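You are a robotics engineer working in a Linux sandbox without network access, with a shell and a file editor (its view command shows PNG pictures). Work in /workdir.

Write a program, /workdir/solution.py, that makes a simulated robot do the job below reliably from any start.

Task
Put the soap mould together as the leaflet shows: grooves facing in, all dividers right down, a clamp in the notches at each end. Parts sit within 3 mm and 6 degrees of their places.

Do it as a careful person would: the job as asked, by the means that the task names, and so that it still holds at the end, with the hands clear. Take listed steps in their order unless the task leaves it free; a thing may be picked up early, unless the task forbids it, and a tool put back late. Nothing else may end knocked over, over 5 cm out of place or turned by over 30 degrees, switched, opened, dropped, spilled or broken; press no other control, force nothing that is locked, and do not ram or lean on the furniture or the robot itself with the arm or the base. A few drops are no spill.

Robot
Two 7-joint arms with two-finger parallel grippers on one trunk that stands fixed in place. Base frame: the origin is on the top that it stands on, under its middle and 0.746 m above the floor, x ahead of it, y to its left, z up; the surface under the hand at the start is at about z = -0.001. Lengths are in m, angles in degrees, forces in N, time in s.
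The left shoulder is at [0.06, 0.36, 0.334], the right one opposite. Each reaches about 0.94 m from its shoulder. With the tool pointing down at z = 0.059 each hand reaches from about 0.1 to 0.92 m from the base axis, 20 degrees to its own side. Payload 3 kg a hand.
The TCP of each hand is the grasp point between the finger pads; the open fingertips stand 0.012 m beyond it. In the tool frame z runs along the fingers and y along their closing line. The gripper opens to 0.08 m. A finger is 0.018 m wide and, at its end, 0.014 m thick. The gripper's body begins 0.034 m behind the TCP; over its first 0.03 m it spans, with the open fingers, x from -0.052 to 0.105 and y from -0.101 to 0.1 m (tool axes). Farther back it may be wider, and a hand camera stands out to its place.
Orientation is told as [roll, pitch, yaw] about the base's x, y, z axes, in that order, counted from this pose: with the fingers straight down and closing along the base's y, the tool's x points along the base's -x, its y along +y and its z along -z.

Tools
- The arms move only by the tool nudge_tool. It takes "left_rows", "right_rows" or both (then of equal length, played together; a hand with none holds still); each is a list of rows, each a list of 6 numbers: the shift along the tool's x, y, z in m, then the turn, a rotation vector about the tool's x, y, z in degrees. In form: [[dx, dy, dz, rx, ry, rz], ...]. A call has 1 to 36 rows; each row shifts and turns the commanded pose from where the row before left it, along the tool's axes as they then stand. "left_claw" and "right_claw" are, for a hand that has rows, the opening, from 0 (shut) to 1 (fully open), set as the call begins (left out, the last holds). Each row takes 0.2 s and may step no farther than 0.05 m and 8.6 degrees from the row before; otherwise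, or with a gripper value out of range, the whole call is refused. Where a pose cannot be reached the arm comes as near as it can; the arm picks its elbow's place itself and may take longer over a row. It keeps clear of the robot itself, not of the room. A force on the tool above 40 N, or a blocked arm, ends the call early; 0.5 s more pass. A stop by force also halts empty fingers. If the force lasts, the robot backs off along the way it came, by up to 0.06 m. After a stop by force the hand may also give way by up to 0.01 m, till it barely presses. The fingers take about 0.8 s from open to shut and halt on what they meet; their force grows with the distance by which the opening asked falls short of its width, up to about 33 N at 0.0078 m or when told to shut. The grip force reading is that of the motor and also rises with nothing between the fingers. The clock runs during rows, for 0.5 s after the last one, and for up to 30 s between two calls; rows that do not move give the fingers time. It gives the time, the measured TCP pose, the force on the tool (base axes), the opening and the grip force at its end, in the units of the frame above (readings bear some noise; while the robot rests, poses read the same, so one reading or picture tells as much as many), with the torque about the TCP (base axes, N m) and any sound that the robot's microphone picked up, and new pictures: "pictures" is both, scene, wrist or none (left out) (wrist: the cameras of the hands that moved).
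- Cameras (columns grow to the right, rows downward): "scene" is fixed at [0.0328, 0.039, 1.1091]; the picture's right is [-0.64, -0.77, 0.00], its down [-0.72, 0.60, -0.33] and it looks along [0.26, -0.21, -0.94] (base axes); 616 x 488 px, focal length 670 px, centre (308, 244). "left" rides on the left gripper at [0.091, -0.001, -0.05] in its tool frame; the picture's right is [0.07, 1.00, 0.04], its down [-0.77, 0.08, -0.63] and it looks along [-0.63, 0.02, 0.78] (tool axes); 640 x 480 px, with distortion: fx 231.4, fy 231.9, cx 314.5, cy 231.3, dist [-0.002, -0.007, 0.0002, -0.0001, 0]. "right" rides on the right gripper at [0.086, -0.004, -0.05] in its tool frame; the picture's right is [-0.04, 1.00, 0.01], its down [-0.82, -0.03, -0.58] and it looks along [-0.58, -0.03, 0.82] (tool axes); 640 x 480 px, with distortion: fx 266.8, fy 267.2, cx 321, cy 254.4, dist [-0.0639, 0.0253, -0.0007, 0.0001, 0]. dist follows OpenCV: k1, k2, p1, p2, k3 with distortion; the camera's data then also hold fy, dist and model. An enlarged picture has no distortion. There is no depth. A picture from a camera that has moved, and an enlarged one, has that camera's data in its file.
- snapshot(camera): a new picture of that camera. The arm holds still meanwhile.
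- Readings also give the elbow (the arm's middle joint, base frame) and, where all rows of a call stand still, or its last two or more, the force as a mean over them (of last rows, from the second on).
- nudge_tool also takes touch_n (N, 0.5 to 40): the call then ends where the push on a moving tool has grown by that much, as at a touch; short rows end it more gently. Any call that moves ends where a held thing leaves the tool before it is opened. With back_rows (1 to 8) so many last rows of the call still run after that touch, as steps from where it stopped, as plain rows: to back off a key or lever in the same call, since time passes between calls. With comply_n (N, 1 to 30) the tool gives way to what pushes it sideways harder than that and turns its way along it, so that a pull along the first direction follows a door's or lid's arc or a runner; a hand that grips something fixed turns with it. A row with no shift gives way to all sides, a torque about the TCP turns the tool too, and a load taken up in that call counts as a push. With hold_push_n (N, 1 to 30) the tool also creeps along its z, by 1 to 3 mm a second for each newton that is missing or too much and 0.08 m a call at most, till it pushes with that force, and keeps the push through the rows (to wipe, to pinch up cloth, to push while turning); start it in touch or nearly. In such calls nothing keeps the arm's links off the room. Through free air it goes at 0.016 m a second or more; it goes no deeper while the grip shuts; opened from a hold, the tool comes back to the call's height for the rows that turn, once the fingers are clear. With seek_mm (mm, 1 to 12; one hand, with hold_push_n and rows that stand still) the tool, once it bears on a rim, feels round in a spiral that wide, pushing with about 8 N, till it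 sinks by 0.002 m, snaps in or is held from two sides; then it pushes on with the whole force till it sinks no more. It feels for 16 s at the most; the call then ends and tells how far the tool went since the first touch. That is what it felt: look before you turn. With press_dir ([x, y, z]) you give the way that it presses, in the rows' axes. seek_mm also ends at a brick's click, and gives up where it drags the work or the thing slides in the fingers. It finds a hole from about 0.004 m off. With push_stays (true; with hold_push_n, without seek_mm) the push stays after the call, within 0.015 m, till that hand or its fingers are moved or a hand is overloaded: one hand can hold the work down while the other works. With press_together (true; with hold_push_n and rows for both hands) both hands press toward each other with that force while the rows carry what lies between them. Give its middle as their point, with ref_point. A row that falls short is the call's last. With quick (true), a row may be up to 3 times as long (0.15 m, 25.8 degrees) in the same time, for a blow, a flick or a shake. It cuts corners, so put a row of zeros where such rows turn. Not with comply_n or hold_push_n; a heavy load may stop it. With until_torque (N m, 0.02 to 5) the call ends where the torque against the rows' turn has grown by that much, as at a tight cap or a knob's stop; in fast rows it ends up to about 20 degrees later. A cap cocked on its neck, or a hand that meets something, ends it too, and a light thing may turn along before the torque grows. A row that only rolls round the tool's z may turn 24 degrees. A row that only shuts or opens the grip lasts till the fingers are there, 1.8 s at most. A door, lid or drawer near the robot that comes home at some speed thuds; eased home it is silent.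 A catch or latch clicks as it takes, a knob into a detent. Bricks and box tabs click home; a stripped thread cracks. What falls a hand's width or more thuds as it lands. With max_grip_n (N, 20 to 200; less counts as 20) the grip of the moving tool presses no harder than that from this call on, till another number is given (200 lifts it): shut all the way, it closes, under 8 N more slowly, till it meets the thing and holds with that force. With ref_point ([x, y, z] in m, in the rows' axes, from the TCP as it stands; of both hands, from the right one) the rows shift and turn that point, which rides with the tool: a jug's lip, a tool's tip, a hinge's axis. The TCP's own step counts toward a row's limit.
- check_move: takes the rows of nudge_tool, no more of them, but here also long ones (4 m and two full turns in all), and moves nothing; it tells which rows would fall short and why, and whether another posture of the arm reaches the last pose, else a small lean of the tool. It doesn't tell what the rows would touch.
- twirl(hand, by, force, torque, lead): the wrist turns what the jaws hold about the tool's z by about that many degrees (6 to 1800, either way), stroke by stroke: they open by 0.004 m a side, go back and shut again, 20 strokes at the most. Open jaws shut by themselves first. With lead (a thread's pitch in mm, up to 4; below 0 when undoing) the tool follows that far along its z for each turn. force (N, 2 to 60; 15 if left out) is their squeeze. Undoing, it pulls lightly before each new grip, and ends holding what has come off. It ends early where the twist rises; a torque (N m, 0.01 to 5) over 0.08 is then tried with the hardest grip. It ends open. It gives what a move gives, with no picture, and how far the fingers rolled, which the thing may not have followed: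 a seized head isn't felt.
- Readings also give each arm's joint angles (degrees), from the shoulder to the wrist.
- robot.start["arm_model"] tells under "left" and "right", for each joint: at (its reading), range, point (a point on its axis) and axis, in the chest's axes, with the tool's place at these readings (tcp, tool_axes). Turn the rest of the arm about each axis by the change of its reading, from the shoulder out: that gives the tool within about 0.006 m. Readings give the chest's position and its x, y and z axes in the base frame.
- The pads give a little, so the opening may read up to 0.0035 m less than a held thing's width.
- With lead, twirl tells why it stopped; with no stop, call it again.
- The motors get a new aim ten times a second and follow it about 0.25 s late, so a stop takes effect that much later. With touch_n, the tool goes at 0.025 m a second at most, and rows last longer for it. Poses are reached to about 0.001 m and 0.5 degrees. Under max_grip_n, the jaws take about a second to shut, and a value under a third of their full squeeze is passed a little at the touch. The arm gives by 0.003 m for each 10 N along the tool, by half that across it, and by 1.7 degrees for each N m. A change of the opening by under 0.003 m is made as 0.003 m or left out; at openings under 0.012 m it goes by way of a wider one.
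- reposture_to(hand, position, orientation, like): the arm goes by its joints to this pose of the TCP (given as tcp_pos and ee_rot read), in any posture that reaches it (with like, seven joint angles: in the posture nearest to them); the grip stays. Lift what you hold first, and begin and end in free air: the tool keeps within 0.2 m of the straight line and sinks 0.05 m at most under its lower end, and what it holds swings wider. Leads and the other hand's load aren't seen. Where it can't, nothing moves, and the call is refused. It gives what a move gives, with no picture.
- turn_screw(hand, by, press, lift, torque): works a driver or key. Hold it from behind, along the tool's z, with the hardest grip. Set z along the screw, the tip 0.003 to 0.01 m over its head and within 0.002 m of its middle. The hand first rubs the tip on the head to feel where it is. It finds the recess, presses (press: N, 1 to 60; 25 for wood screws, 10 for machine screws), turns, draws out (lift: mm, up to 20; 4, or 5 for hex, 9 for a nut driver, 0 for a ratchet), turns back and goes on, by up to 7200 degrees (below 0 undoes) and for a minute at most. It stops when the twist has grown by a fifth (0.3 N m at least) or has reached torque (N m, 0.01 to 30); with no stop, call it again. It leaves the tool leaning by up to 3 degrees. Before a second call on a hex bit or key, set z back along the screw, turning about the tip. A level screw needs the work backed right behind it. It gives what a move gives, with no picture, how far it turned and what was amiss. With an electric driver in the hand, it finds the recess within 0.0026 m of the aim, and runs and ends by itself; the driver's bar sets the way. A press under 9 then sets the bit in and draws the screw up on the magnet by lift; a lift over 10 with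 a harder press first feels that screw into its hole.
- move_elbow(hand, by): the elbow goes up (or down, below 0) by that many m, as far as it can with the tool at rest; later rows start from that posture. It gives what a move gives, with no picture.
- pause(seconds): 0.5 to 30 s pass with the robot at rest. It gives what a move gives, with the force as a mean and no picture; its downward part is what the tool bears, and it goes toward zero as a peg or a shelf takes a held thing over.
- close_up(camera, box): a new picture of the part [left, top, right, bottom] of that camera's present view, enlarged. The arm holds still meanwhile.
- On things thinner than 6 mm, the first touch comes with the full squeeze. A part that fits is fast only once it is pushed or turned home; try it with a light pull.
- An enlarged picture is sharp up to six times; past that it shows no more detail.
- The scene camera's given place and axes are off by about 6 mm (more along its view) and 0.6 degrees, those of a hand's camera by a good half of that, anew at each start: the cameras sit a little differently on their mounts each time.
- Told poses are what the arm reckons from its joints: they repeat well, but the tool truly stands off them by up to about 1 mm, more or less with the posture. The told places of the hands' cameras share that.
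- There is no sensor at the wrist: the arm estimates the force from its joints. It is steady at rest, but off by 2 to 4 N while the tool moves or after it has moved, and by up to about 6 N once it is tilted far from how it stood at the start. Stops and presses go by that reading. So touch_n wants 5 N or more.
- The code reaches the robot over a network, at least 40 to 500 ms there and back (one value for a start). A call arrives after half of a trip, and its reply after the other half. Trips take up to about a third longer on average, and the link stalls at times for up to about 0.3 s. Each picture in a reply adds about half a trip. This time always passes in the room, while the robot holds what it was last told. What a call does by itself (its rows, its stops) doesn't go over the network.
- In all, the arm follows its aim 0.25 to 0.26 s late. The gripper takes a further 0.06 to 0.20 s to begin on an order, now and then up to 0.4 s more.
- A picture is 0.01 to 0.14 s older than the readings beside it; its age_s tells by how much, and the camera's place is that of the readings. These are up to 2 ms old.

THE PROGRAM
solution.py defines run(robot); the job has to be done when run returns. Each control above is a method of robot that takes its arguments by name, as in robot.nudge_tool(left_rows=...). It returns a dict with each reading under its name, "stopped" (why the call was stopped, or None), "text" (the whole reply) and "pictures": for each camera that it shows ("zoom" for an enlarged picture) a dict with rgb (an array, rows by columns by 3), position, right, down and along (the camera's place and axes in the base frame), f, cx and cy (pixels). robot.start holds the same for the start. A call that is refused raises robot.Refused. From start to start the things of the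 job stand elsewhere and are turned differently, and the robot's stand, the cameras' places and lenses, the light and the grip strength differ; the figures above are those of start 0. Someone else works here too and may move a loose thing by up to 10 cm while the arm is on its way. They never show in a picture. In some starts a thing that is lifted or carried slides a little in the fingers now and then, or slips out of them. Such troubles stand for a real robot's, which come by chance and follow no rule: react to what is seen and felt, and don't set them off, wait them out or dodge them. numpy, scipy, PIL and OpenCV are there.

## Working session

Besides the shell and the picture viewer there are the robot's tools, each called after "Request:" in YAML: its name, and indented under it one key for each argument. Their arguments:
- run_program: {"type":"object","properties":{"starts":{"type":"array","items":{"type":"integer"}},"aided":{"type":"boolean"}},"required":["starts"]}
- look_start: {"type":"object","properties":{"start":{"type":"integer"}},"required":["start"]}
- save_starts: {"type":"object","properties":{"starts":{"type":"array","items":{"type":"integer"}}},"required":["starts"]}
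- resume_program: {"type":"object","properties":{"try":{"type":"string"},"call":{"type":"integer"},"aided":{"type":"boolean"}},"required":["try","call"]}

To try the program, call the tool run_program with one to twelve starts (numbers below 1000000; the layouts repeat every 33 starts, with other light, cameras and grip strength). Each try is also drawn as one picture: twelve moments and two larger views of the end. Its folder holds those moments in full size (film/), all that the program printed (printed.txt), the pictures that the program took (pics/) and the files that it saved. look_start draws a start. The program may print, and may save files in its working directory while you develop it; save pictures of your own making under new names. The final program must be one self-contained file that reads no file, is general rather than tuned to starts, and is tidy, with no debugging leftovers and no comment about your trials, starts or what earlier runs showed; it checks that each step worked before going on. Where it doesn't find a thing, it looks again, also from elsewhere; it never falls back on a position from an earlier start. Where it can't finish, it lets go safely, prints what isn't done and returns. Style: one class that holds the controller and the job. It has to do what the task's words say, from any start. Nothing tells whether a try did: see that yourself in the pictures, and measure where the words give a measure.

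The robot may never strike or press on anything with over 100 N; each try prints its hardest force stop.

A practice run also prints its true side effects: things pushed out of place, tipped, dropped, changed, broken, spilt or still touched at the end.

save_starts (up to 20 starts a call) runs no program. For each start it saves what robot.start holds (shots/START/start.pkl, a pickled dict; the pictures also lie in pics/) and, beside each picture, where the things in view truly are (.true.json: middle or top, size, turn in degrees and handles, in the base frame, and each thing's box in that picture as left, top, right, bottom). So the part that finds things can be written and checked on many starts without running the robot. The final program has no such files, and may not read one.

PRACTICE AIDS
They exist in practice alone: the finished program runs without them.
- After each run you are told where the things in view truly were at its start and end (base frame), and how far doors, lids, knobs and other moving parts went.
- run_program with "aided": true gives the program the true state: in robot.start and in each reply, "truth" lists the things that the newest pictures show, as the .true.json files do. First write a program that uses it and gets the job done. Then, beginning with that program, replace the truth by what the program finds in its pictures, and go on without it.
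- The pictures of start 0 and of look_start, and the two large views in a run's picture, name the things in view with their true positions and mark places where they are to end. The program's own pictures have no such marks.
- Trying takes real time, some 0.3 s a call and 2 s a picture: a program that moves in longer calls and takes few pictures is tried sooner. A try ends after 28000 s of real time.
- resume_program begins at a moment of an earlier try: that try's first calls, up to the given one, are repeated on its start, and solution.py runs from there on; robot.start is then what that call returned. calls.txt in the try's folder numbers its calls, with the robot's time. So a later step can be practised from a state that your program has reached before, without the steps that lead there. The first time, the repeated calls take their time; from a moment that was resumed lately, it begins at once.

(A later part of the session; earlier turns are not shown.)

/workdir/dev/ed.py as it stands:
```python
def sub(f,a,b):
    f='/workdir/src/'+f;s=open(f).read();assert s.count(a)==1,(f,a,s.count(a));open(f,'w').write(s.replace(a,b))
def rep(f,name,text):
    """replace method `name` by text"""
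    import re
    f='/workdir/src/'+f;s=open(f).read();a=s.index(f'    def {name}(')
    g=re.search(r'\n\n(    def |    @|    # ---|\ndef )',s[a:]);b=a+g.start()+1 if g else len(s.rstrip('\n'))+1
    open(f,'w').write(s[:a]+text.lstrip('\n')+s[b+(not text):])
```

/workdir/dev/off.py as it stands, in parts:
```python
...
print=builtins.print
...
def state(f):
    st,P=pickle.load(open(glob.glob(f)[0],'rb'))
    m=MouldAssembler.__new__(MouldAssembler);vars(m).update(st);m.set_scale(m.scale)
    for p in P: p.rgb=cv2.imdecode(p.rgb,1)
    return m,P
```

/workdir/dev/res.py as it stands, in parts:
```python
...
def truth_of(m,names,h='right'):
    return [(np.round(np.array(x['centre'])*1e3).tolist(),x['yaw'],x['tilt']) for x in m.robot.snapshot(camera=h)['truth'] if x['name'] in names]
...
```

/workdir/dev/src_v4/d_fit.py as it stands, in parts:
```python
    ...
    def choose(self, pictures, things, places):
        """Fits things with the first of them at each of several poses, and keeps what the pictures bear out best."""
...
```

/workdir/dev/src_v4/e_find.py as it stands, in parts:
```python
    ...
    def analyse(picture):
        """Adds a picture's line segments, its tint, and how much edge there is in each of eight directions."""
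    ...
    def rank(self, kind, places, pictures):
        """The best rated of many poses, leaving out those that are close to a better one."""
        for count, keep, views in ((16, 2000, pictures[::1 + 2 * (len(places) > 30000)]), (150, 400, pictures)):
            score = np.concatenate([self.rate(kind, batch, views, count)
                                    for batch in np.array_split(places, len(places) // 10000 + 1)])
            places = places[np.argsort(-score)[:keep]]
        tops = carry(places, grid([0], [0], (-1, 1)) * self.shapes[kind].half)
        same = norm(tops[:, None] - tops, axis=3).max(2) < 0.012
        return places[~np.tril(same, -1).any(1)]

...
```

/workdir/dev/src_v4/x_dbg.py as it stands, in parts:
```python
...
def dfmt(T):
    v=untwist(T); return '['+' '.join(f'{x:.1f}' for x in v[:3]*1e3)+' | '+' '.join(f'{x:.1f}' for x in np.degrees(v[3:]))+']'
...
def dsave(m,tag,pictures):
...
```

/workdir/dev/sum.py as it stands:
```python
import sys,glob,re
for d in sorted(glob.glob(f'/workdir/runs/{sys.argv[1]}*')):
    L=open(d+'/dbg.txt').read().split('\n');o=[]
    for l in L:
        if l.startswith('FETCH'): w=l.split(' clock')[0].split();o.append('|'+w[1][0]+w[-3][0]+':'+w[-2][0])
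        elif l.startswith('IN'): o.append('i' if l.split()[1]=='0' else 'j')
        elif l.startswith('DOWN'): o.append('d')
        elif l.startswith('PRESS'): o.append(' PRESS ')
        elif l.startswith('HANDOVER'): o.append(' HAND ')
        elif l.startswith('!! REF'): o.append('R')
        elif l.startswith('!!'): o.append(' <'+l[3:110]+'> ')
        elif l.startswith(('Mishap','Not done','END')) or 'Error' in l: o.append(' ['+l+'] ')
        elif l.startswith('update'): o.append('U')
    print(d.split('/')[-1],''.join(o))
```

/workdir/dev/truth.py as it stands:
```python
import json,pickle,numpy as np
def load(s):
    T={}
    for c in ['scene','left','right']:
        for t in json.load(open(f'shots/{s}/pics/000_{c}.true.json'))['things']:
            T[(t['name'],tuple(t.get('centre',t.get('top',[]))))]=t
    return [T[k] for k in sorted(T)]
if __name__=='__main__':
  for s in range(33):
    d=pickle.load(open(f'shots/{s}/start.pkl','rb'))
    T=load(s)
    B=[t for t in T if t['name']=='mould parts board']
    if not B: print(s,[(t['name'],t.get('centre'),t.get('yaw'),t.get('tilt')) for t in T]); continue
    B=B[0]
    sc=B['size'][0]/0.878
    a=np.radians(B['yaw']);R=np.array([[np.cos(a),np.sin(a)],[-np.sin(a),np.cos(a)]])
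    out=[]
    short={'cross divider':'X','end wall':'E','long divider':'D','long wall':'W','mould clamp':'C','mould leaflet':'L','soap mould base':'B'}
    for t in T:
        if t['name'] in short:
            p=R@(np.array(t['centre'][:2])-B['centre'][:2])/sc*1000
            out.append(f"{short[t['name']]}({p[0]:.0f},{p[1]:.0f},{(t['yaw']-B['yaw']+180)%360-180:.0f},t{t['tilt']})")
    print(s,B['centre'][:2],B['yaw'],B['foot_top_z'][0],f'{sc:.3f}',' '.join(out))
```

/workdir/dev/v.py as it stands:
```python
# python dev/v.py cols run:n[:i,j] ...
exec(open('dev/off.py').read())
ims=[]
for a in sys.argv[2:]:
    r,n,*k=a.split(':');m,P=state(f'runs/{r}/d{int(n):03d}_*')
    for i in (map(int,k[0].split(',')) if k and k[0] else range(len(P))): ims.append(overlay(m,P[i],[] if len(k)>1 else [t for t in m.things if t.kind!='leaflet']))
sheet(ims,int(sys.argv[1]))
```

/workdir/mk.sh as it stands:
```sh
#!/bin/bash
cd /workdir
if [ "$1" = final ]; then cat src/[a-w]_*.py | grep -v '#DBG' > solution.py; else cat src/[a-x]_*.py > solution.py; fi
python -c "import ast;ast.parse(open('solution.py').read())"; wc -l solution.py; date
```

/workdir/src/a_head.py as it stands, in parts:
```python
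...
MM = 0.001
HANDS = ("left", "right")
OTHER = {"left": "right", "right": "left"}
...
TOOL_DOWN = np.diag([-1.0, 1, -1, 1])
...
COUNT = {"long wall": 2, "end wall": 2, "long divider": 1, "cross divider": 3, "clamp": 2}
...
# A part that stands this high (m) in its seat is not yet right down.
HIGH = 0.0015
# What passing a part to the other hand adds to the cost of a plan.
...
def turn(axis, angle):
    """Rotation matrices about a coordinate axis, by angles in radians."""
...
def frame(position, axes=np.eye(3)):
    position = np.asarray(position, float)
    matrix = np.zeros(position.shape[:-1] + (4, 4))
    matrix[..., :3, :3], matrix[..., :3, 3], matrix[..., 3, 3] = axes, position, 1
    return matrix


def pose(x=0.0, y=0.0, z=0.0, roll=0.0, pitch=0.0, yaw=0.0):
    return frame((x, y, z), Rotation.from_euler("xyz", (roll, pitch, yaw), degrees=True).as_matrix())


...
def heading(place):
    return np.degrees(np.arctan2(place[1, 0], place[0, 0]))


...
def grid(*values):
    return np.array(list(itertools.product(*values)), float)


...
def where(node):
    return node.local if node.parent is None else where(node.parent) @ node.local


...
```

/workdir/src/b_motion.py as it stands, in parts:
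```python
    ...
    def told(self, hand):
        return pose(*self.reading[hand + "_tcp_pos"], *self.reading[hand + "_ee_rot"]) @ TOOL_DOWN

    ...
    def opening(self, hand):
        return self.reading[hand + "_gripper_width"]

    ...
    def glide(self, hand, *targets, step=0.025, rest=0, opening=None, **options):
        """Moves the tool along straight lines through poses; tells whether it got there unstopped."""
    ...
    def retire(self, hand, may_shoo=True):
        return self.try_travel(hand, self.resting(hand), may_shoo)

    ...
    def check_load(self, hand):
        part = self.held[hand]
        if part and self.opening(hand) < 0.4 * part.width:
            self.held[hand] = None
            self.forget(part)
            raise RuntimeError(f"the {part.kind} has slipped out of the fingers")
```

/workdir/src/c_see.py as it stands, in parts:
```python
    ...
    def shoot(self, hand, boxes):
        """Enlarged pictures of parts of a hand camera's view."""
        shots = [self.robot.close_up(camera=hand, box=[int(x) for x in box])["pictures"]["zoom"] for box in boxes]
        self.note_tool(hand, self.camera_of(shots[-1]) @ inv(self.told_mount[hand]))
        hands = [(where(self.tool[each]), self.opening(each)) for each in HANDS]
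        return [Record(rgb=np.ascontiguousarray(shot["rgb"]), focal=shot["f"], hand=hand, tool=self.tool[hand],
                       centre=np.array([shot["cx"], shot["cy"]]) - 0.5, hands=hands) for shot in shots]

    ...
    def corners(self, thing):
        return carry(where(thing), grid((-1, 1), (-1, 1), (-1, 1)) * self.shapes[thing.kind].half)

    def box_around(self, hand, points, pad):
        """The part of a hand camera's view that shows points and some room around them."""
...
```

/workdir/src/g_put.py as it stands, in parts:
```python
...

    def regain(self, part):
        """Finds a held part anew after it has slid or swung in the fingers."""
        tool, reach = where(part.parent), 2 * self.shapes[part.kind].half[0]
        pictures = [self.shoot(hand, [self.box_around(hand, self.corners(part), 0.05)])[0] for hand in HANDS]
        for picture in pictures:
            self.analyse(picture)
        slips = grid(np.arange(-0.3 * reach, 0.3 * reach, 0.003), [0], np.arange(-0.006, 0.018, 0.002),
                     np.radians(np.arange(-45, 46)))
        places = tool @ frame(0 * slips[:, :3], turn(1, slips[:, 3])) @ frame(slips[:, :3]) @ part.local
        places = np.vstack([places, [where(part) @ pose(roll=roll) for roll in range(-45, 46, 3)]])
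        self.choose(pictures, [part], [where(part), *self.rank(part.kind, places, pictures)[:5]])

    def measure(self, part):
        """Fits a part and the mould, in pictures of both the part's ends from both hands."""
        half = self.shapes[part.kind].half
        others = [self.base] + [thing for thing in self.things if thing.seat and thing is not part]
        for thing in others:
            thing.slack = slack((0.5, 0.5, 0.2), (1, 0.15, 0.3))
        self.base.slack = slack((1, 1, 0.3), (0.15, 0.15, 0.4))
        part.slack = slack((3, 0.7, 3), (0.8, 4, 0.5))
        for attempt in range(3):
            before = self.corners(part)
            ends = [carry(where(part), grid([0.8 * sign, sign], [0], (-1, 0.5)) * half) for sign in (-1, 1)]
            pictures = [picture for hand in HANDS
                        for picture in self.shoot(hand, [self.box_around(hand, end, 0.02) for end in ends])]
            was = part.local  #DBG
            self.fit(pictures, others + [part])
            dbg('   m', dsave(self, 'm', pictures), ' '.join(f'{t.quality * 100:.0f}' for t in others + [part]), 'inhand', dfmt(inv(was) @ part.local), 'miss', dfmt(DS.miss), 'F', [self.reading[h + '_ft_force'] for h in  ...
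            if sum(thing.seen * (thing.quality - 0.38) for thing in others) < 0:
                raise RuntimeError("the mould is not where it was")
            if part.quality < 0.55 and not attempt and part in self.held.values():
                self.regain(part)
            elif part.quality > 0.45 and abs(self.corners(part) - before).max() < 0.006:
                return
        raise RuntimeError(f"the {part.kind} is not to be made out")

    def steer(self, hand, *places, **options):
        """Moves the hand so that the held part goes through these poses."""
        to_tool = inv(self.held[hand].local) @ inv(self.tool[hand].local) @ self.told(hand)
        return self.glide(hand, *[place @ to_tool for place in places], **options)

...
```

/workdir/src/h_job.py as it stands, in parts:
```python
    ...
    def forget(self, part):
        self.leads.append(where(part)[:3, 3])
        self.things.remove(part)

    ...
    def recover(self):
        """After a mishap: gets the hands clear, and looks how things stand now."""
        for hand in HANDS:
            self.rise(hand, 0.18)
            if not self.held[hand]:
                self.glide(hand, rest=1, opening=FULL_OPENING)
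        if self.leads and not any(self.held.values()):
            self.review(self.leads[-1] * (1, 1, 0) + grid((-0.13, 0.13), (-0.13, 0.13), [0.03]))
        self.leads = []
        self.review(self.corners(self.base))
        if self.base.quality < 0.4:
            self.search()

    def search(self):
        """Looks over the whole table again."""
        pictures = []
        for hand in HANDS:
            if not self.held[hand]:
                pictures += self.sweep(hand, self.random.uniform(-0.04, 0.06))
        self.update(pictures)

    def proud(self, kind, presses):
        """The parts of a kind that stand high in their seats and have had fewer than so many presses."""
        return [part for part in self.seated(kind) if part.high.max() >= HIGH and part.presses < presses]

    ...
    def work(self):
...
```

```bash
cd /workdir && cat > /tmp/e2.py <<'E'
exec(open('/workdir/dev/ed.py').read())
sub('h_job.py','if part.high.max() >= HIGH and','if part.high.mean() >= HIGH and')
sub('a_head.py','HIGH = 0.0015','HIGH = 0.0016')
sub('g_put.py','(thing.quality - 0.38)','(thing.quality - 0.35)')
sub('h_job.py','''        if self.base.quality < 0.4:
            self.search()''','''        if self.base.quality < 0.35:
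            self.search()''')
E
python /tmp/e2.py; ./mk.sh; cat dev/res.py; cat dev/body.py; rm -rf runs/00* runs/01[0-5]*; du -sh runs
```

```text
1702 solution.py
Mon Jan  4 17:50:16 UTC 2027
"""python dev/res.py PKLGLOB body.py : solution.py = debug build + embedded state + body (defines go(m))"""
import sys,glob,pickle,base64,zlib,subprocess
subprocess.run(['./mk.sh'])
st,P=pickle.load(open(glob.glob(sys.argv[1])[0],'rb'));st.pop('truth',None)
b=base64.b85encode(zlib.compress(pickle.dumps(st))).decode()
open('solution.py','a').write(f'''
import base64,zlib
STATE={b!r}
def truth_of(m,names,h='right'):
    return [(np.round(np.array(x['centre'])*1e3).tolist(),x['yaw'],x['tilt']) for x in m.robot.snapshot(camera=h)['truth'] if x['name'] in names]
def run(robot):
    DS.file=open('dbg.txt','w')
    r=Spy(robot);r.start=dict(robot.start,pictures={{h:r.snapshot(camera=h)['pictures'][h] for h in HANDS}})
    m=DS.m=MouldAssembler(r);st=pickle.loads(zlib.decompress(base64.b85decode(STATE)));st.pop('reading')
    vars(m).update(st);m.set_scale(m.scale)
    for h in HANDS: m.note_tool(h,m.told(h))
    try: go(m)
    except Exception: print(traceback.format_exc()[-1500:])
    print('END',dtime())
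'''+open(sys.argv[2]).read())
def go(m):
    h='right';part=m.at_work[0];T=lambda:print(m.reading['clock'],m.told(h)[:3,3].round(3),m.opening(h),m.force(h),truth_of(m,['mould clamp'],h))
    tool=where(part)@pose(-.0396,0,.0189,pitch=-10)@TOOL_DOWN
    T();m.glide(h,tool@pose(z=-.028),opening=.026,rest=3);T()
    m.glide(h,tool,step=.005,touch_n=7);T()
    m.glide(h,rest=1,opening=0);T()
4.8G	runs
```

Request:
run_program:
  starts: [90,91,92,95,97,98]
  aided: true

```text
start 90: the program ran to its end; ended at 1056 s after 810 calls; force stops 0; side effects: none; picture: runs/032_start90/film.png
truly, at the start (base frame, m): soap mould base middle [0.311, -0.019, 0.015], turned -83.0 degrees; long wall middle [0.272, 0.289, 0.03], turned 99.0 degrees; end wall middle [0.316, -0.18, 0.026], turned 9.0 degrees; mould clamp middle [0.333, -0.364, 0.019], turned -85.0 degrees; long wall middle [0.225, 0.282, 0.03], turned -81.0 degrees; end wall middle [0.321, -0.217, 0.026], turned -171.0 degrees; mould clamp middle [0.306, -0.424, 0.014], turned -73.0 degrees; long divider middle [0.327, 0.288, 0.031], turned -81.0 degrees; cross divider middle [0.327, -0.252, 0.031], turned 9.0 degrees; cross divider middle [0.332, -0.287, 0.031], turned 8.0 degrees; cross divider middle [0.337, -0.32, 0.031], turned 9.0 degrees; mould leaflet middle [0.546, 0.033, 0.128], turned -81.0 degrees; mould parts board middle [0.317, -0.002, 0.006], turned -81.0 degrees; carboy pump middle [0.931, 0.034, 0.257], slid to -0.0 (shut 0.0, open 0.03)
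truly, at the end (base frame, m): soap mould base middle [0.311, -0.019, 0.015], turned -83.0 degrees; long wall middle [0.248, -0.027, 0.041], turned -83.0 degrees; end wall middle [0.3, 0.074, 0.045], turned -173.0 degrees; mould clamp middle [0.297, 0.093, 0.057], turned -83.0 degrees; long wall middle [0.375, -0.011, 0.041], turned 97.0 degrees; end wall middle [0.323, -0.11, 0.045], turned 7.0 degrees; mould clamp middle [0.325, -0.13, 0.057], turned -82.0 degrees; long divider middle [0.311, -0.019, 0.05], turned 97.0 degrees; cross divider middle [0.306, 0.026, 0.05], turned 7.0 degrees; cross divider middle [0.317, -0.063, 0.05], turned -173.0 degrees; cross divider middle [0.311, -0.018, 0.05], turned -173.0 degrees
truly, parts that move: carboy pump slides from 0 (shut) to 30 (open) mm: -0 at the start, -0 to -0 on the way, -0 at the end

start 91: the program ran to its end; ended at 807 s after 536 calls; force stops 0; side effects: none; picture: runs/032_start91/film.png
truly, at the start (base frame, m): soap mould base middle [0.321, -0.035, 0.011], turned -80.0 degrees; long wall middle [0.283, 0.286, 0.026], turned 100.0 degrees; end wall middle [0.343, -0.198, 0.022], turned 11.0 degrees; mould clamp middle [0.371, -0.396, 0.015], turned -67.0 degrees; long wall middle [0.235, 0.277, 0.026], turned -79.0 degrees; end wall middle [0.351, -0.237, 0.022], turned -169.0 degrees; mould clamp middle [0.411, -0.446, 0.01], turned 90.0 degrees; long divider middle [0.34, 0.286, 0.027], turned -79.0 degrees; cross divider middle [0.357, -0.273, 0.027], turned 11.0 degrees; cross divider middle [0.364, -0.308, 0.027], turned 11.0 degrees; cross divider middle [0.37, -0.343, 0.027], turned 11.0 degrees; mould leaflet middle [0.567, 0.028, 0.123], turned -79.0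 degrees; mould parts board middle [0.339, -0.014, 0.002], turned -79.0 degrees; carboy pump middle [0.965, 0.039, 0.253], slid to -0.0 (shut 0.0, open 0.03)
truly, at the end (base frame, m): soap mould base middle [0.321, -0.035, 0.011], turned -80.0 degrees; long wall middle [0.256, -0.047, 0.038], turned -80.0 degrees; end wall middle [0.304, 0.06, 0.042], turned -170.0 degrees; mould clamp middle [0.341, -0.149, 0.055], turned -80.0 degrees; long wall middle [0.386, -0.024, 0.038], turned 100.0 degrees; end wall middle [0.338, -0.129, 0.042], turned 10.0 degrees; mould clamp middle [0.3, 0.079, 0.055], turned -80.0 degrees; long divider middle [0.321, -0.035, 0.047], turned -80.0 degrees; cross divider middle [0.329, -0.08, 0.047], turned 10.0 degrees; cross divider middle [0.321, -0.035, 0.047], turned 10.0 degrees; cross divider middle [0.313, 0.011, 0.047], turned -170.0 degrees
truly, parts that move: carboy pump slides from 0 (shut) to 30 (open) mm: -0 at the start, -0 to -0 on the way, -0 at the end

start 92: the program ran to its end; ended at 829 s after 536 calls; force stops 0; side effects: none; picture: runs/032_start92/film.png
truly, at the start (base frame, m): soap mould base middle [0.322, -0.139, 0.02], turned -80.0 degrees; long wall middle [0.288, 0.163, 0.035], turned 100.0 degrees; end wall middle [0.345, -0.319, 0.031], turned -169.0 degrees; mould clamp middle [0.369, -0.516, 0.024], turned 90.0 degrees; long wall middle [0.239, 0.154, 0.035], turned -80.0 degrees; end wall middle [0.352, -0.357, 0.031], turned -170.0 degrees; mould clamp middle [0.365, -0.619, 0.019], turned 161.0 degrees; long divider middle [0.346, 0.176, 0.036], turned -84.0 degrees; cross divider middle [0.359, -0.395, 0.036], turned 10.0 degrees; cross divider middle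 [0.365, -0.431, 0.036], turned 10.0 degrees; cross divider middle [0.371, -0.466, 0.036], turned 10.0 degrees; mould leaflet middle [0.569, -0.094, 0.132], turned -80.0 degrees; carboy pump middle [0.957, -0.07, 0.262], slid to -0.0 (shut 0.0, open 0.03); mould parts board middle [0.341, -0.136, 0.011], turned -80.0 degrees
truly, at the end (base frame, m): soap mould base middle [0.322, -0.139, 0.02], turned -80.0 degrees; long wall middle [0.387, -0.127, 0.046], turned 100.0 degrees; end wall middle [0.306, -0.045, 0.05], turned -170.0 degrees; mould clamp middle [0.343, -0.251, 0.063], turned 100.0 degrees; long wall middle [0.257, -0.15, 0.046], turned -80.0 degrees; end wall middle [0.34, -0.232, 0.05], turned 10.0 degrees; mould clamp middle [0.301, -0.024, 0.063], turned 100.0 degrees; long divider middle [0.323, -0.138, 0.055], turned -80.0 degrees; cross divider middle [0.331, -0.184, 0.055], turned 10.0 degrees; cross divider middle [0.314, -0.092, 0.055], turned 10.0 degrees; cross divider middle [0.323, -0.139, 0.055], turned 10.0 degrees
truly, parts that move: carboy pump slides from 0 (shut) to 30 (open) mm: -0 at the start, -0 to -0 on the way, -0 at the end

start 95: the program ran to its end; ended at 960 s after 611 calls; force stops 0; side effects: none; picture: runs/032_start95/film.png
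truly, at the start (base frame, m): soap mould base middle [0.322, 0.05, 0.012], turned -85.0 degrees; long wall middle [0.305, 0.341, 0.027], turned 95.0 degrees; end wall middle [0.325, -0.114, 0.023], turned 1.0 degrees; mould clamp middle [0.333, -0.336, 0.016], turned -87.0 degrees; long wall middle [0.257, 0.337, 0.027], turned -85.0 degrees; end wall middle [0.32, -0.175, 0.023], turned -175.0 degrees; mould clamp middle [0.292, -0.432, 0.011], turned -17.0 degrees; long divider middle [0.361, 0.336, 0.028], turned -85.0 degrees; cross divider middle [0.323, -0.211, 0.028], turned 5.0 degrees; cross divider middle [0.326, -0.245, 0.028], turned 5.0 degrees; cross divider middle [0.328, -0.28, 0.028], turned 5.0 degrees; mould leaflet middle [0.561, 0.063, 0.125], turned -85.0 degrees; mould parts board middle [0.33, 0.043, 0.003], turned -85.0 degrees; lantern button middle [0.898, -0.446, 0.157], slid to -0.0 (shut 0.0, open 0.005); carboy pump middle [0.964, 0.036, 0.254], slid to -0.0 (shut 0.0, open 0.03)
truly, at the end (base frame, m): soap mould base middle [0.322, 0.05, 0.012], turned -85.0 degrees; long wall middle [0.257, 0.043, 0.038], turned -85.0 degrees; end wall middle [0.33, -0.044, 0.042], turned 6.0 degrees; mould clamp middle [0.332, -0.063, 0.055], turned 96.0 degrees; long wall middle [0.386, 0.056, 0.038], turned 96.0 degrees; end wall middle [0.312, 0.143, 0.042], turned -174.0 degrees; mould clamp middle [0.311, 0.162, 0.055], turned 96.0 degrees; long divider middle [0.321, 0.05, 0.047], turned -84.0 degrees; cross divider middle [0.326, 0.004, 0.047], turned 6.0 degrees; cross divider middle [0.317, 0.095, 0.047], turned 6.0 degrees; cross divider middle [0.321, 0.049, 0.047], turned -174.0 degrees
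truly, parts that move: lantern button slides from 0 (shut) to 5 (open) mm: -0 at the start, -0 to -0 on the way, -0 at the end; carboy pump slides from 0 (shut) to 30 (open) mm: -0 at the start, -0 to -0 on the way, -0 at the end

start 97: the program ran to its end; ended at 736 s after 579 calls; force stops 0; side effects: none; picture: runs/032_start97/film.png
truly, at the start (base frame, m): soap mould base middle [0.289, 0.075, 0.012], turned -162.0 degrees; long wall middle [0.303, 0.365, 0.028], turned 94.0 degrees; end wall middle [0.307, -0.118, 0.024], turned 4.0 degrees; mould clamp middle [0.325, -0.305, 0.017], turned 94.0 degrees; long wall middle [0.254, 0.361, 0.028], turned -86.0 degrees; end wall middle [0.309, -0.157, 0.024], turned -176.0 degrees; mould clamp middle [0.341, -0.374, 0.012], turned -50.0 degrees; long divider middle [0.358, 0.359, 0.029], turned -86.0 degrees; cross divider middle [0.312, -0.193, 0.029], turned 4.0 degrees; cross divider middle [0.314, -0.228, 0.029], turned 4.0 degrees; cross divider middle [0.317, -0.263, 0.029], turned 4.0 degrees; mould leaflet middle [0.555, 0.08, 0.125], turned -86.0 degrees; carboy pump middle [0.942, 0.053, 0.255], slid to -0.0 (shut 0.0, open 0.03); lantern button middle [0.946, -0.462, 0.159], slid to -0.0 (shut 0.0, open 0.005); mould parts board middle [0.324, 0.064, 0.004], turned -86.0 degrees; rechargeable lantern middle [1.003, -0.457, 0.229], turned -85.0 degrees
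truly, at the end (base frame, m): soap mould base middle [0.289, 0.075, 0.012], turned -162.0 degrees; long wall middle [0.267, 0.138, 0.038], turned -161.0 degrees; end wall middle [0.378, 0.105, 0.043], turned 109.0 degrees; mould clamp middle [0.397, 0.111, 0.056], turned -161.0 degrees; long wall middle [0.309, 0.013, 0.039], turned 19.0 degrees; end wall middle [0.198, 0.044, 0.041], turned -71.0 degrees; mould clamp middle [0.179, 0.039, 0.054], turned -161.0 degrees; long divider middle [0.289, 0.075, 0.047], turned 19.0 degrees; cross divider middle [0.332, 0.089, 0.048], turned -72.0 degrees; cross divider middle [0.245, 0.06, 0.047], turned -72.0 degrees; cross divider middle [0.288, 0.075, 0.047], turned -71.0 degrees
truly, parts that move: carboy pump slides from 0 (shut) to 30 (open) mm: -0 at the start, -0 to -0 on the way, -0 at the end; lantern button slides from 0 (shut) to 5 (open) mm: -0 at the start, -0 to -0 on the way, -0 at the end

start 98: the program ran to its end; ended at 653 s after 537 calls; force stops 0; side effects: none; picture: runs/032_start98/film.png
truly, at the start (base frame, m): soap mould base middle [0.331, -0.058, 0.013], turned -91.0 degrees; long wall middle [0.298, 0.248, 0.028], turned 99.0 degrees; end wall middle [0.342, -0.23, 0.024], turned 9.0 degrees; mould clamp middle [0.352, -0.409, 0.017], turned -79.0 degrees; long wall middle [0.25, 0.241, 0.028], turned -81.0 degrees; end wall middle [0.348, -0.268, 0.024], turned -171.0 degrees; mould clamp middle [0.381, -0.511, 0.012], turned -40.0 degrees; long divider middle [0.353, 0.247, 0.029], turned -81.0 degrees; cross divider middle [0.353, -0.304, 0.029], turned 9.0 degrees; cross divider middle [0.359, -0.338, 0.029], turned 9.0 degrees; cross divider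 middle [0.364, -0.373, 0.029], turned 9.0 degrees; mould leaflet middle [0.572, -0.013, 0.126], turned -81.0 degrees; mould parts board middle [0.343, -0.048, 0.004], turned -81.0 degrees; carboy pump middle [0.954, 0.011, 0.255], slid to -0.0 (shut 0.0, open 0.03)
truly, at the end (base frame, m): soap mould base middle [0.331, -0.058, 0.013], turned -91.0 degrees; long wall middle [0.396, -0.059, 0.039], turned 89.0 degrees; end wall middle [0.333, 0.037, 0.043], turned 179.0 degrees; mould clamp middle [0.329, -0.172, 0.056], turned -91.0 degrees; long wall middle [0.266, -0.057, 0.039], turned -91.0 degrees; end wall middle [0.33, -0.152, 0.043], turned -1.0 degrees; mould clamp middle [0.333, 0.056, 0.056], turned 89.0 degrees; long divider middle [0.331, -0.058, 0.048], turned -91.0 degrees; cross divider middle [0.33, -0.104, 0.048], turned -1.0 degrees; cross divider middle [0.332, -0.012, 0.048], turned -1.0 degrees; cross divider middle [0.331, -0.058, 0.048], turned 179.0 degrees
truly, parts that move: carboy pump slides from 0 (shut) to 30 (open) mm: -0 at the start, -0 to -0 on the way, -0 at the end
```

```bash
cd /workdir && sed -i "s/o.append(' <'+l\[3:110\]+'> ')/o.append(' <'+l[3:110].replace('nudge_tool stopped in ','').split('; the comm')[0]+'> ')/" dev/sum.py && python dev/sum.py 032
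```

```text
032_start90 |lw:rid|lw:r <127 reposture_to stopped (right hand): the held thing left the tool>  [Mishap: the long wall has slipped out of the fingers] UU|lw:r <169 row 5 (right hand): the held thing left the tool>  HAND  [Mishap: the long wall has slipped out of the fingers] UUU|lw:r HAND id|ew:l <312 row 4 (left hand): the held thing left the tool>  [Mishap: the end wall has slipped out of the fingers] UU|ew:lid|ew:lid|ld:rid|cd:l <479 row 5 (left hand): the held thing left the tool>  [Mishap: the cross divider has slipped out of the fingers] UU|cd:lijd|cd:lijd|cd:lijd|cc:l [Mishap: the clamp is not to be made out] Uij|cc:rijU [END real 1449 cpu 110 call 810 OK [1.3 0.9]] 
032_start91 |lw:rid|lw:rid|ew:lid|ew:lid|ld:rid|cd:lijd|cd:lijd|cd:lijd|cc:rij|cc:rijU [END real 1245 cpu 66 call 536 OK [1.1 0.3]] 
032_start92 |lw:rid|lw:rRRid|ew:lid|ew:lid|ld:rid|cd:rijd|cd:rijd|cd:rijdd|cc:rij|cc:rijU [END real 1297 cpu 70 call 536 OK [1.6 0.3]] 
032_start95 |lw:riid|lw:rid|ew:lid|ew:l <227 row 6 (left hand): the held thing left the tool>  [Mishap: the end wall has slipped out of the fingers] UU|ew:lid|ld:rid|cd:lijd|cd:lijd|cd:lijd|cc:lijd|cc:rRRijjU [END real 1387 cpu 80 call 611 OK [1.4 0.5]] 
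032_start97 |lw:riddd|lw:rid|ew:lid|ew:lid|ld:riddd|cd:lijd|cd:lijd|cd:lijd|cc:lij|cc:lijU [END real 1151 cpu 84 call 579 OK [1.4 1. ]] 
032_start98 |lw:rid|lw:rid|ew:lid|ew:lid|ld:ridd|cd:lijd|cd:lijd|cd:lijd|cc:rij|cc:rijU [END real 1050 cpu 74 call 537 OK [0.9 0.1]] 
```

```bash
cd /workdir && grep -A44 '^!! 127' runs/032_start90/dbg.txt | grep -v choose | cut -c1-220; echo; grep -B12 -A8 'not to be made out' runs/032_start90/dbg.txt | cut -c1-200
```

```text
!! 127 reposture_to stopped (right hand): the held thing left the tool; the commanded pose is now the measured one | ['heard: thud', 'stopped (right hand): the held thing left the tool; the commanded pose is now the meas
Mishap: the long wall has slipped out of the fingers
    real 244 cpu 38 call 127
update 9 6 base:66/288 long w:82/125 long d:79/455
found long wall 0.34 0.38 62.0 err[0.5 128.7 -2.6 | 175.2 -0.3 4.9]
found long wall 0.64 0.79 481.5 err[0.3 0.5 -0.4 | -90.4 -0.1 -0.1]
update 10 6 base:72/1010 end wa:82/214 long w:75/572 end wa:89/34 cross :87/9 long d:59/32 cross :69/4 long w:82/92
FETCH long wall right 20.8 clock 249.8 real 298 cpu 44 call 161
grasp 11 right long wall 0.75 75.0 [-0.0 -0.1 0.0 | 0.4 0.0 -0.1]
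  grip [48.0 -7.3 0.0 | -10.7 122.0 -122.0] 0 short [-0.0 0.7 -0.8 | 0.2 0.0 -0.1]
  width 0.0473 0.0475 24.4 [-1.1, -0.2, 1.4]
  pull 1.4 [-0.7 -0.1 -2.9]
!! 169 nudge_tool stopped in row 5 (right hand): the held thing left the tool; the commanded pose is now the measured one | ['stopped in row 5 (right hand): the held thing left the tool; the commanded pose is now the mea
HANDOVER long wall right [[17.0, -6.0, 9.0, 145.0, 64.0, 75.0, -161.0], [9.0, -13.0, 10.0, 138.0, 61.0, 98.0, 7.0]] real 323 cpu 45 call 169
Mishap: the long wall has slipped out of the fingers
    real 328 cpu 45 call 170
update 12 6 base:71/1023 end wa:81/286 long w:75/578 end wa:84/147 cross :74/134 long d:54/48 cross :74/28 cross :66/10 clamp:83/4
update 13 6 base:73/1028 end wa:82/218 long w:74/570 end wa:87/62 cross :80/18 long d:65/13 cross :82/6
update 14 30 base:72/2646 end wa:82/612 long w:76/1321 end wa:80/564 cross :72/588 long d:67/793 cross :72/538 clamp:64/538 cross :75/496 clamp:64/542
found long wall 0.67 0.75 934.0 err[0.1 -0.1 -0.1 | -90.2 0.0 -0.1]
FETCH long wall right 20.9 clock 370.4 real 443 cpu 63 call 254
grasp 15 right long wall 0.8 50.0 [0.5 0.6 -0.3 | 0.3 -0.0 -0.2]
  grip [80.0 -7.3 0.0 | 89.8 7.9 7.9] 0 short [-0.8 0.3 2.6 | 0.0 -0.1 0.2]
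  width 0.0473 0.0475 23.9 [-0.4, -0.4, 0.7]
  pull 0.7 [-0.6  0.3 -2.7]
HANDOVER long wall right [[11.0, -3.0, 23.0, 138.0, 78.0, 60.0, 7.0], [18.0, -24.0, -2.0, 135.0, 43.0, 98.0, 7.0]] real 475 cpu 65 call 261
grasp 16 left long wall 0.81 124.0 [0.9 0.0 -0.3 | -0.0 -0.3 0.3]
  grip [-68.4 0.0 16.8 | 0.0 0.0 0.0] 0 short [-0.6 -0.4 -0.1 | -0.2 -0.2 0.1]
  width 0.0112 0.0114 24.2 [-1.4, 0.2, 1.0]
   m 17 64 65 75 inhand [-0.3 -0.1 0.5 | 0.2 -0.2 -0.1] miss [0.1 -0.2 0.0 | 0.3 0.3 0.3] F [[1.5, -1.0, 1.2]] 
   m 18 69 82 75 inhand [-0.0 -0.1 -0.1 | -0.1 0.1 -0.1] miss [0.1 0.1 0.3 | -0.2 -0.5 -0.2] F [[-0.1, 0.7, 1.9]] 
over 0 [[0.2, 0.3, -0.6], [0.2, 0.5, 0.4]] 
   m 19 74 0 75 inhand [0.1 -0.1 -0.1 | 0.1 0.0 -0.1] miss [-0.7 0.4 0.2 | 0.0 0.4 0.1] F [[0.2, -1.2, 1.2]] 
IN   0 0 [[0.4, 0.4, -3.1], [0.4, 0.2, -4.8]] 
   m 20 75 0 73 inhand [-0.3 0.0 0.2 | 0.2 0.1 0.1] miss [0.2 -0.1 -0.6 | 0.0 -0.0 0.0] F [[0.5, -1.2, 0.9]] 
DOWN 0.0 [[-0.3, -0.2, 0.1], [-0.3, -0.6, 0.5]]
   m 21 73 0 76 inhand [0.2 0.1 -0.7 | 0.1 -0.1 -0.1] miss [0.3 0.0 -0.0 | 0.0 0.0 -0.0] F [] 
SEAT True [[-0.1, 0.1, -0.8], [-0.1, -0.6, -0.1]]
FETCH end wall left 3.0 clock 453.5 real 580 cpu 69 call 305
grasp 22 left end wall 0.84 46.0 [0.4 -0.1 -0.1 | -0.3 0.0 0.1]
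  grip [0.0 0.0 20.0 | 0.0 0.0 180.0] 0 short [0.6 0.4 0.3 | 0.3 -0.2 0.0]
  width 0.0092 0.0095 23.8 [-0.3, -0.6, 0.0]

DOWN 0.0 [[0.2, -0.1, 0.4], [0.2, 0.2, 0.8]]
   m 69 82 82 87 83 88 73 0 0 93 inhand [0.1 0.1 -0.3 | 0.1 -0.0 -0.0] miss [0.0 -0.1 0.2 | -0.0 0.0 0.0] F [] 
SEAT True [[-0.1, -0.2, 0.1], [-0.1, 0.1, 0.5]]
FETCH clamp left 4.4 clock 879.5 real 1208 cpu 99 call 657
grasp 70 left clamp 0.8 44.0 [0.2 0.1 -0.4 | -1.9 -0.0 -0.0]
  grip [-39.9 0.0 17.9 | 0.0 0.0 0.0] 0 short [-0.6 1.0 -0.1 | 0.2 -0.0 0.2]
  width 0.0147 0.0152 24.2 [2.4, -0.9, 1.0]
  pull 1.0 [ 0.9 -1.4 -1.3]
   m 71 85 86 0 78 0 0 64 86 75 30 inhand [1.5 -0.4 0.5 | -0.3 0.4 -0.4] miss [-0.5 0.5 -0.4 | 0.3 -0.3 -0.3] F [[0.0, -0.5, 0.3]] 
  choose clamp [-6, 1, -14, -13, -9]
   m 72 63 85 0 84 0 0 79 89 71 32 inhand [0.8 -0.1 0.3 | 0.2 -0.0 -0.1] miss [-0.5 0.5 -0.4 | 0.3 -0.3 -0.3] F [[0.0, -0.5, 0.3]] 
   m 73 60 85 0 84 0 0 80 90 70 36 inhand [-0.1 -0.1 -0.0 | -0.1 -0.1 -0.0] miss [-0.5 0.5 -0.4 | 0.3 -0.3 -0.3] F [[0.0, -0.5, 0.3]] 
Mishap: the clamp is not to be made out
    real 1249 cpu 101 call 683
update 74 6 base:61/409 long w:72/484 end wa:83/160 long d:73/294 cross :85/170 cross :84/181 long w:74/491 end wa:73/171 cross :84/182
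   m 75 88 85 0 82 0 0 69 86 81 25 inhand [0.2 -0.1 -0.0 | -0.0 -0.3 -0.1] miss [0.1 -0.1 -0.1 | -0.1 0.2 -0.0] F [[-0.2, 0.3, 0.1]] 
  choose clamp [-5, 14, -2, -8, -13, -19]
   m 76 73 86 0 81 0 0 74 86 0 76 inhand [0.5 0.0 -0.2 | 0.2 -0.1 -0.1] miss [0.1 -0.1 -0.1 | -0.1 0.2 -0.0] F [[-0.2, 0.3, 0.1]] 
   m 77 76 87 0 86 0 0 73 90 87 82 inhand [-0.4 0.0 0.1 | 0.1 -0.1 -0.0] miss [0.6 -0.1 0.3 | -0.2 -0.2 0.3] F [[2.3, -0.3, 0.2]] 
over 0 [[-0.6, 0.6, -0.7], [-0.6, -0.0, 0.2]] ([128.3, 1.0, 0.8], [-0.6, 0.0, 7.6])
   m 78 86 77 0 82 0 0 65 81 87 84 inhand [0.1 -0.0 0.0 | 0.1 -0.0 -0.0] miss [0.4 0.7 -0.2 | 0.1 0.3 -0.1] F [[1.1, 0.0, 1.1]] 
```

```bash
cd /workdir && export OPENBLAS_NUM_THREADS=1 && grep -A14 '^def state' dev/off.py; cat > /tmp/t12.py <<'E'
exec(open('dev/off.py').read())
L={}
for n in (71,73,75,76,77):
    m,P=state(f'runs/032_start90/d0{n}*');L[n]=m.held['left'].local
    print(n,dfmt(inv(L[71])@L[n]),dfmt(L[n]@inv(L[71])),dfmt(inv(L[n])@TOOL_DOWN))
E
python /tmp/t12.py; python dev/v.py 2 032_start90:71:
```

```text
def state(f):
    st,P=pickle.load(open(glob.glob(f)[0],'rb'))
    m=MouldAssembler.__new__(MouldAssembler);vars(m).update(st);m.set_scale(m.scale)
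    for p in P: p.rgb=cv2.imdecode(p.rgb,1)
    return m,P
71 [0.0 0.0 0.0 | 0.0 -0.0 0.0] [0.0 -0.0 -0.0 | -0.0 -0.0 -0.0] [-40.9 0.0 17.0 | 0.3 -0.4 0.4]
73 [-14.8 0.1 -0.4 | -0.1 0.2 0.1] [14.7 0.2 0.2 | 0.1 0.2 -0.1] [-26.2 -0.1 17.3 | 0.4 -0.5 0.3]
75 [-14.6 -0.0 -0.4 | -0.1 -0.1 -0.1] [14.6 0.2 0.4 | 0.1 -0.1 0.1] [-26.3 -0.0 17.5 | 0.4 -0.2 0.4]
76 [-70.1 0.1 -0.6 | -0.1 -0.3 0.0] [70.2 0.5 0.4 | 0.1 -0.3 -0.0] [29.3 -0.1 17.4 | 0.4 -0.1 0.3]
77 [-70.5 0.1 -0.5 | -0.0 -0.4 0.0] [70.6 0.5 0.3 | 0.0 -0.4 -0.0] [29.7 -0.1 17.3 | 0.3 -0.0 0.4]
```

View /workdir/dev/a.png

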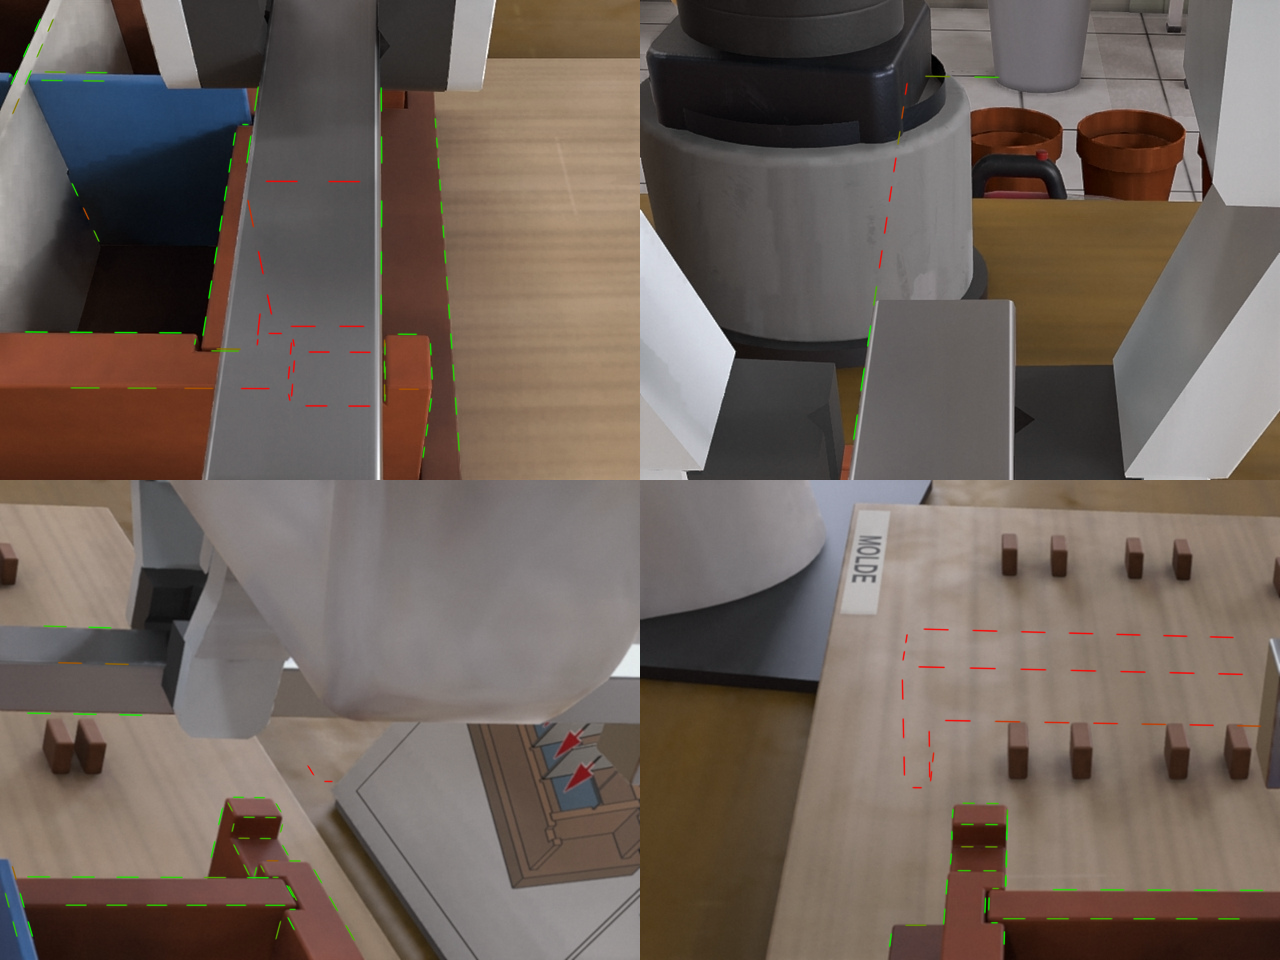

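```bash
cd /workdir && cat > /tmp/e2.py <<'E'
exec(open('/workdir/dev/ed.py').read())
rep('g_put.py','regain','''    def regain(self, part):
        """Finds a held part anew, wherever along its length the fingers are and however it has swung in them."""
        tool, half = where(part.parent), self.shapes[part.kind].half[0] + 0.005
        pictures = [self.shoot(hand, [self.box_around(hand, self.corners(part), 0.08)])[0] for hand in HANDS]
        for picture in pictures:
            self.analyse(picture)
        centred = part.local @ pose(inv(part.local)[0, 3])
        slips = grid(np.arange(-half, half, 0.003), [0], np.arange(-0.016, 0.008, 0.002), np.radians(np.arange(-45, 46)))
        places = tool @ frame(0 * slips[:, :3], turn(1, slips[:, 3])) @ centred @ frame(slips[:, :3])
        places = np.vstack([places, [where(part) @ pose(roll=roll) for roll in range(-45, 46, 3)]])
        self.choose(pictures, [part], [where(part), *self.rank(part.kind, places, pictures)[:5]])
''')
E
python - <<'E'
print("checking how the slide direction is expressed for side grips before applying")
E
sed -n '/def regain/,/def measure/p' src/g_put.py
```

```text
checking how the slide direction is expressed for side grips before applying
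    def regain(self, part):
        """Finds a held part anew after it has slid or swung in the fingers."""
        tool, reach = where(part.parent), 2 * self.shapes[part.kind].half[0]
        pictures = [self.shoot(hand, [self.box_around(hand, self.corners(part), 0.05)])[0] for hand in HANDS]
        for picture in pictures:
            self.analyse(picture)
        slips = grid(np.arange(-0.3 * reach, 0.3 * reach, 0.003), [0], np.arange(-0.006, 0.018, 0.002),
                     np.radians(np.arange(-45, 46)))
        places = tool @ frame(0 * slips[:, :3], turn(1, slips[:, 3])) @ frame(slips[:, :3]) @ part.local
        places = np.vstack([places, [where(part) @ pose(roll=roll) for roll in range(-45, 46, 3)]])
        self.choose(pictures, [part], [where(part), *self.rank(part.kind, places, pictures)[:5]])

    def measure(self, part):
```

```bash
cd /workdir && export OPENBLAS_NUM_THREADS=1 && cat > /tmp/e2.py <<'E'
exec(open('/workdir/dev/ed.py').read())
rep('g_put.py','regain','''    def regain(self, part):
        """Finds a held part anew, wherever along its length the fingers are and however it has swung in them."""
        pictures = [self.shoot(hand, [self.box_around(hand, self.corners(part), 0.07)])[0] for hand in HANDS]
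        for picture in pictures:
            self.analyse(picture)
        dsave(self, 'regain', pictures)  #DBG
        half, gripped = self.shapes[part.kind].half[0] + 0.005, inv(part.local)[0, 3]
        swings = np.array([pose(pitch=pitch) @ pose(z=z * MM) for pitch, z in grid(range(-45, 46), range(-6, 18, 2))])
        slides = np.array([pose(gripped + x) for x in np.arange(-half, half, 0.003)])
        places = ((where(part.parent) @ swings @ part.local)[:, None] @ slides).reshape(-1, 4, 4)
        places = np.vstack([places, [where(part) @ pose(roll=roll) for roll in range(-45, 46, 3)]])
        self.choose(pictures, [part], [where(part), *self.rank(part.kind, places, pictures)[:6]])
''')
sub('e_find.py','''        for count, keep, views in ((16, 2000, pictures[::1 + 2 * (len(places) > 30000)]), (150, 400, pictures)):
''','''        some = pictures[::3] if len(places) > 30000 and len(pictures) > 3 else pictures
        for count, keep, views in ((16, 2000, some), (150, 400, pictures)):
''')
sub('b_motion.py','''        if part and self.opening(hand) < 0.4 * part.width:''','''        if part and (self.opening(hand) < 0.4 * part.width or "left the tool" in (self.reading["stopped"] or "")):''')
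E
python /tmp/e2.py; ./mk.sh; grep -E '^(FETCH|grasp|   m )' runs/032_start98/dbg.txt | cut -c1-60 | awk '/FETCH/{printf "\n%s", $0} /   m /{printf " m%s",$2}'; grep -n reposture runs/032_start98/calls.txt | cut -d: -f1 | tr '\n' ' '
```

```text
1704 solution.py
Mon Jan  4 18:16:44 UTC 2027

FETCH long wall right 2.0 clock 109.8 real 132 cpu 31 call 7 m3 m4 m5 m6 m7
FETCH long wall right 6.3 clock 162.8 real 212 cpu 35 call 1 m9 m10 m11 m12 m13
FETCH end wall left 0.0 clock 208.8 real 302 cpu 38 call 156 m15 m16 m17 m18 m19
FETCH end wall left 5.1 clock 267.0 real 414 cpu 42 call 201 m21 m22 m23 m24 m25
FETCH long divider right 0.1 clock 313.2 real 499 cpu 45 cal m27 m28 m29 m30 m31 m32
FETCH cross divider left 0.8 clock 360.5 real 605 cpu 48 cal m34 m35 m36 m37 m38 m39 m40
FETCH cross divider left 1.2 clock 415.5 real 710 cpu 58 cal m42 m43 m44 m45 m46 m47 m48
FETCH cross divider left 3.1 clock 467.6 real 803 cpu 62 cal m50 m51 m52 m53 m54 m55 m56
FETCH clamp right 4.2 clock 523.2 real 897 cpu 67 call 434 m58 m59 m60 m61 m62 m63
FETCH clamp right 5.3 clock 577.1 real 966 cpu 71 call 478 m65 m66 m67 m68 m69 m703 4 5 8 11 14 17 20 23 26 29 30 31 34 37 40 43 46 49 52 55 57 59 61 63 64 65 66 68 70 72 74 75 76 77 84 85 86 115 116 117 124 125 126 127 128 157 158 159 160 161 162 163 164 165 172 173 202 203 210 211 240 241 242 243 250 251 285 286 287 288 295 296 335 336 343 344 345 346 385 386 387 388 395 396 435 442 443 444 445 479 486 487 488 522 523 524 526 528 530 532 534 536 537 
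```

```bash
cd /workdir && export OPENBLAS_NUM_THREADS=1 && cat > dev/drop.py <<'E'
def go(m):
    h=next(h for h in HANDS if m.held[h]);part=m.held[h];kind=part.kind;N={'clamp':'mould clamp'}.get(kind,kind)
    m.glide(h,pose(z=.05)@m.told(h));m.retire(OTHER[h],False)
    B=where(m.base);rel=inv(B)@where(part)
    m.steer(h,B@pose(*DROP[:3],yaw=heading(rel)+DROP[3]));m.glide(h,rest=1,opening=.07)
    m.held[h]=None;m.forget(part);m.glide(h,pose(z=.08)@m.told(h));print('DROPPED',B[:3,3],heading(B),truth_of(m,[N],h))
    u=m.undone;K=list(COUNT);m.undone=lambda *a:[k for k in u(*a) if K.index(k)<=K.index(kind)]
    m.work()
E
(cat dev/drop.py; echo 'DROP=(0,0,.11,70)') > dev/body.py; python dev/res.py 'runs/032_start98/d021*' dev/body.py; sed -n '210,218p' runs/032_start98/calls.txt
```

```text
1704 solution.py
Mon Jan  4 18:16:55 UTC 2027
210 288.7 s reposture_to
211 293.5 s reposture_to
212 295.4 s nudge_tool
213 295.5 s close_up
214 295.7 s close_up
215 295.8 s close_up
216 296.0 s close_up
217 298.0 s nudge_tool
218 298.1 s close_up
```

Request:
resume_program:
  try: "032_start98"
  call: 216
  aided: true

```text
start 98: the program ran to its end; ended at 336 s after 24 calls; force stops 0; side effects: none; picture: runs/033_start98/film.png
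truly, at the start (base frame, m): soap mould base middle [0.331, -0.058, 0.013], turned -91.0 degrees; long wall middle [0.298, 0.248, 0.028], turned 99.0 degrees; end wall middle [0.342, -0.23, 0.024], turned 9.0 degrees; mould clamp middle [0.352, -0.409, 0.017], turned -79.0 degrees; long wall middle [0.25, 0.241, 0.028], turned -81.0 degrees; end wall middle [0.348, -0.268, 0.024], turned -171.0 degrees; mould clamp middle [0.381, -0.511, 0.012], turned -40.0 degrees; long divider middle [0.353, 0.247, 0.029], turned -81.0 degrees; cross divider middle [0.353, -0.304, 0.029], turned 9.0 degrees; cross divider middle [0.359, -0.338, 0.029], turned 9.0 degrees; cross divider middle [0.364, -0.373, 0.029], turned 9.0 degrees; mould leaflet middle [0.572, -0.013, 0.126], turned -81.0 degrees; mould parts board middle [0.343, -0.048, 0.004], turned -81.0 degrees; carboy pump middle [0.954, 0.011, 0.255], slid to -0.0 (shut 0.0, open 0.03)
truly, at the end (base frame, m): soap mould base middle [0.331, -0.058, 0.013], turned -91.0 degrees; long wall middle [0.396, -0.059, 0.039], turned 89.0 degrees; end wall middle [0.332, 0.037, 0.043], turned 178.0 degrees; mould clamp middle [0.352, -0.409, 0.017], turned -79.0 degrees; long wall middle [0.265, -0.056, 0.039], turned -91.0 degrees; end wall middle [0.332, -0.058, 0.043], turned 69.0 degrees; mould clamp middle [0.38, -0.511, 0.012], turned -40.0 degrees; long divider middle [0.354, 0.247, 0.029], turned -81.0 degrees; cross divider middle [0.353, -0.304, 0.029], turned 9.0 degrees; cross divider middle [0.359, -0.338, 0.029], turned 9.0 degrees; cross divider middle [0.364, -0.373, 0.029], turned 9.0 degrees; mould parts board middle [0.343, -0.048, 0.004], turned -81.0 degrees; mould leaflet middle [0.572, -0.013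, 0.126], turned -81.0 degrees
truly, parts that move: carboy pump slides from 0 (shut) to 30 (open) mm: -0 at the start, -0 to -0 on the way, -0 at the end
```

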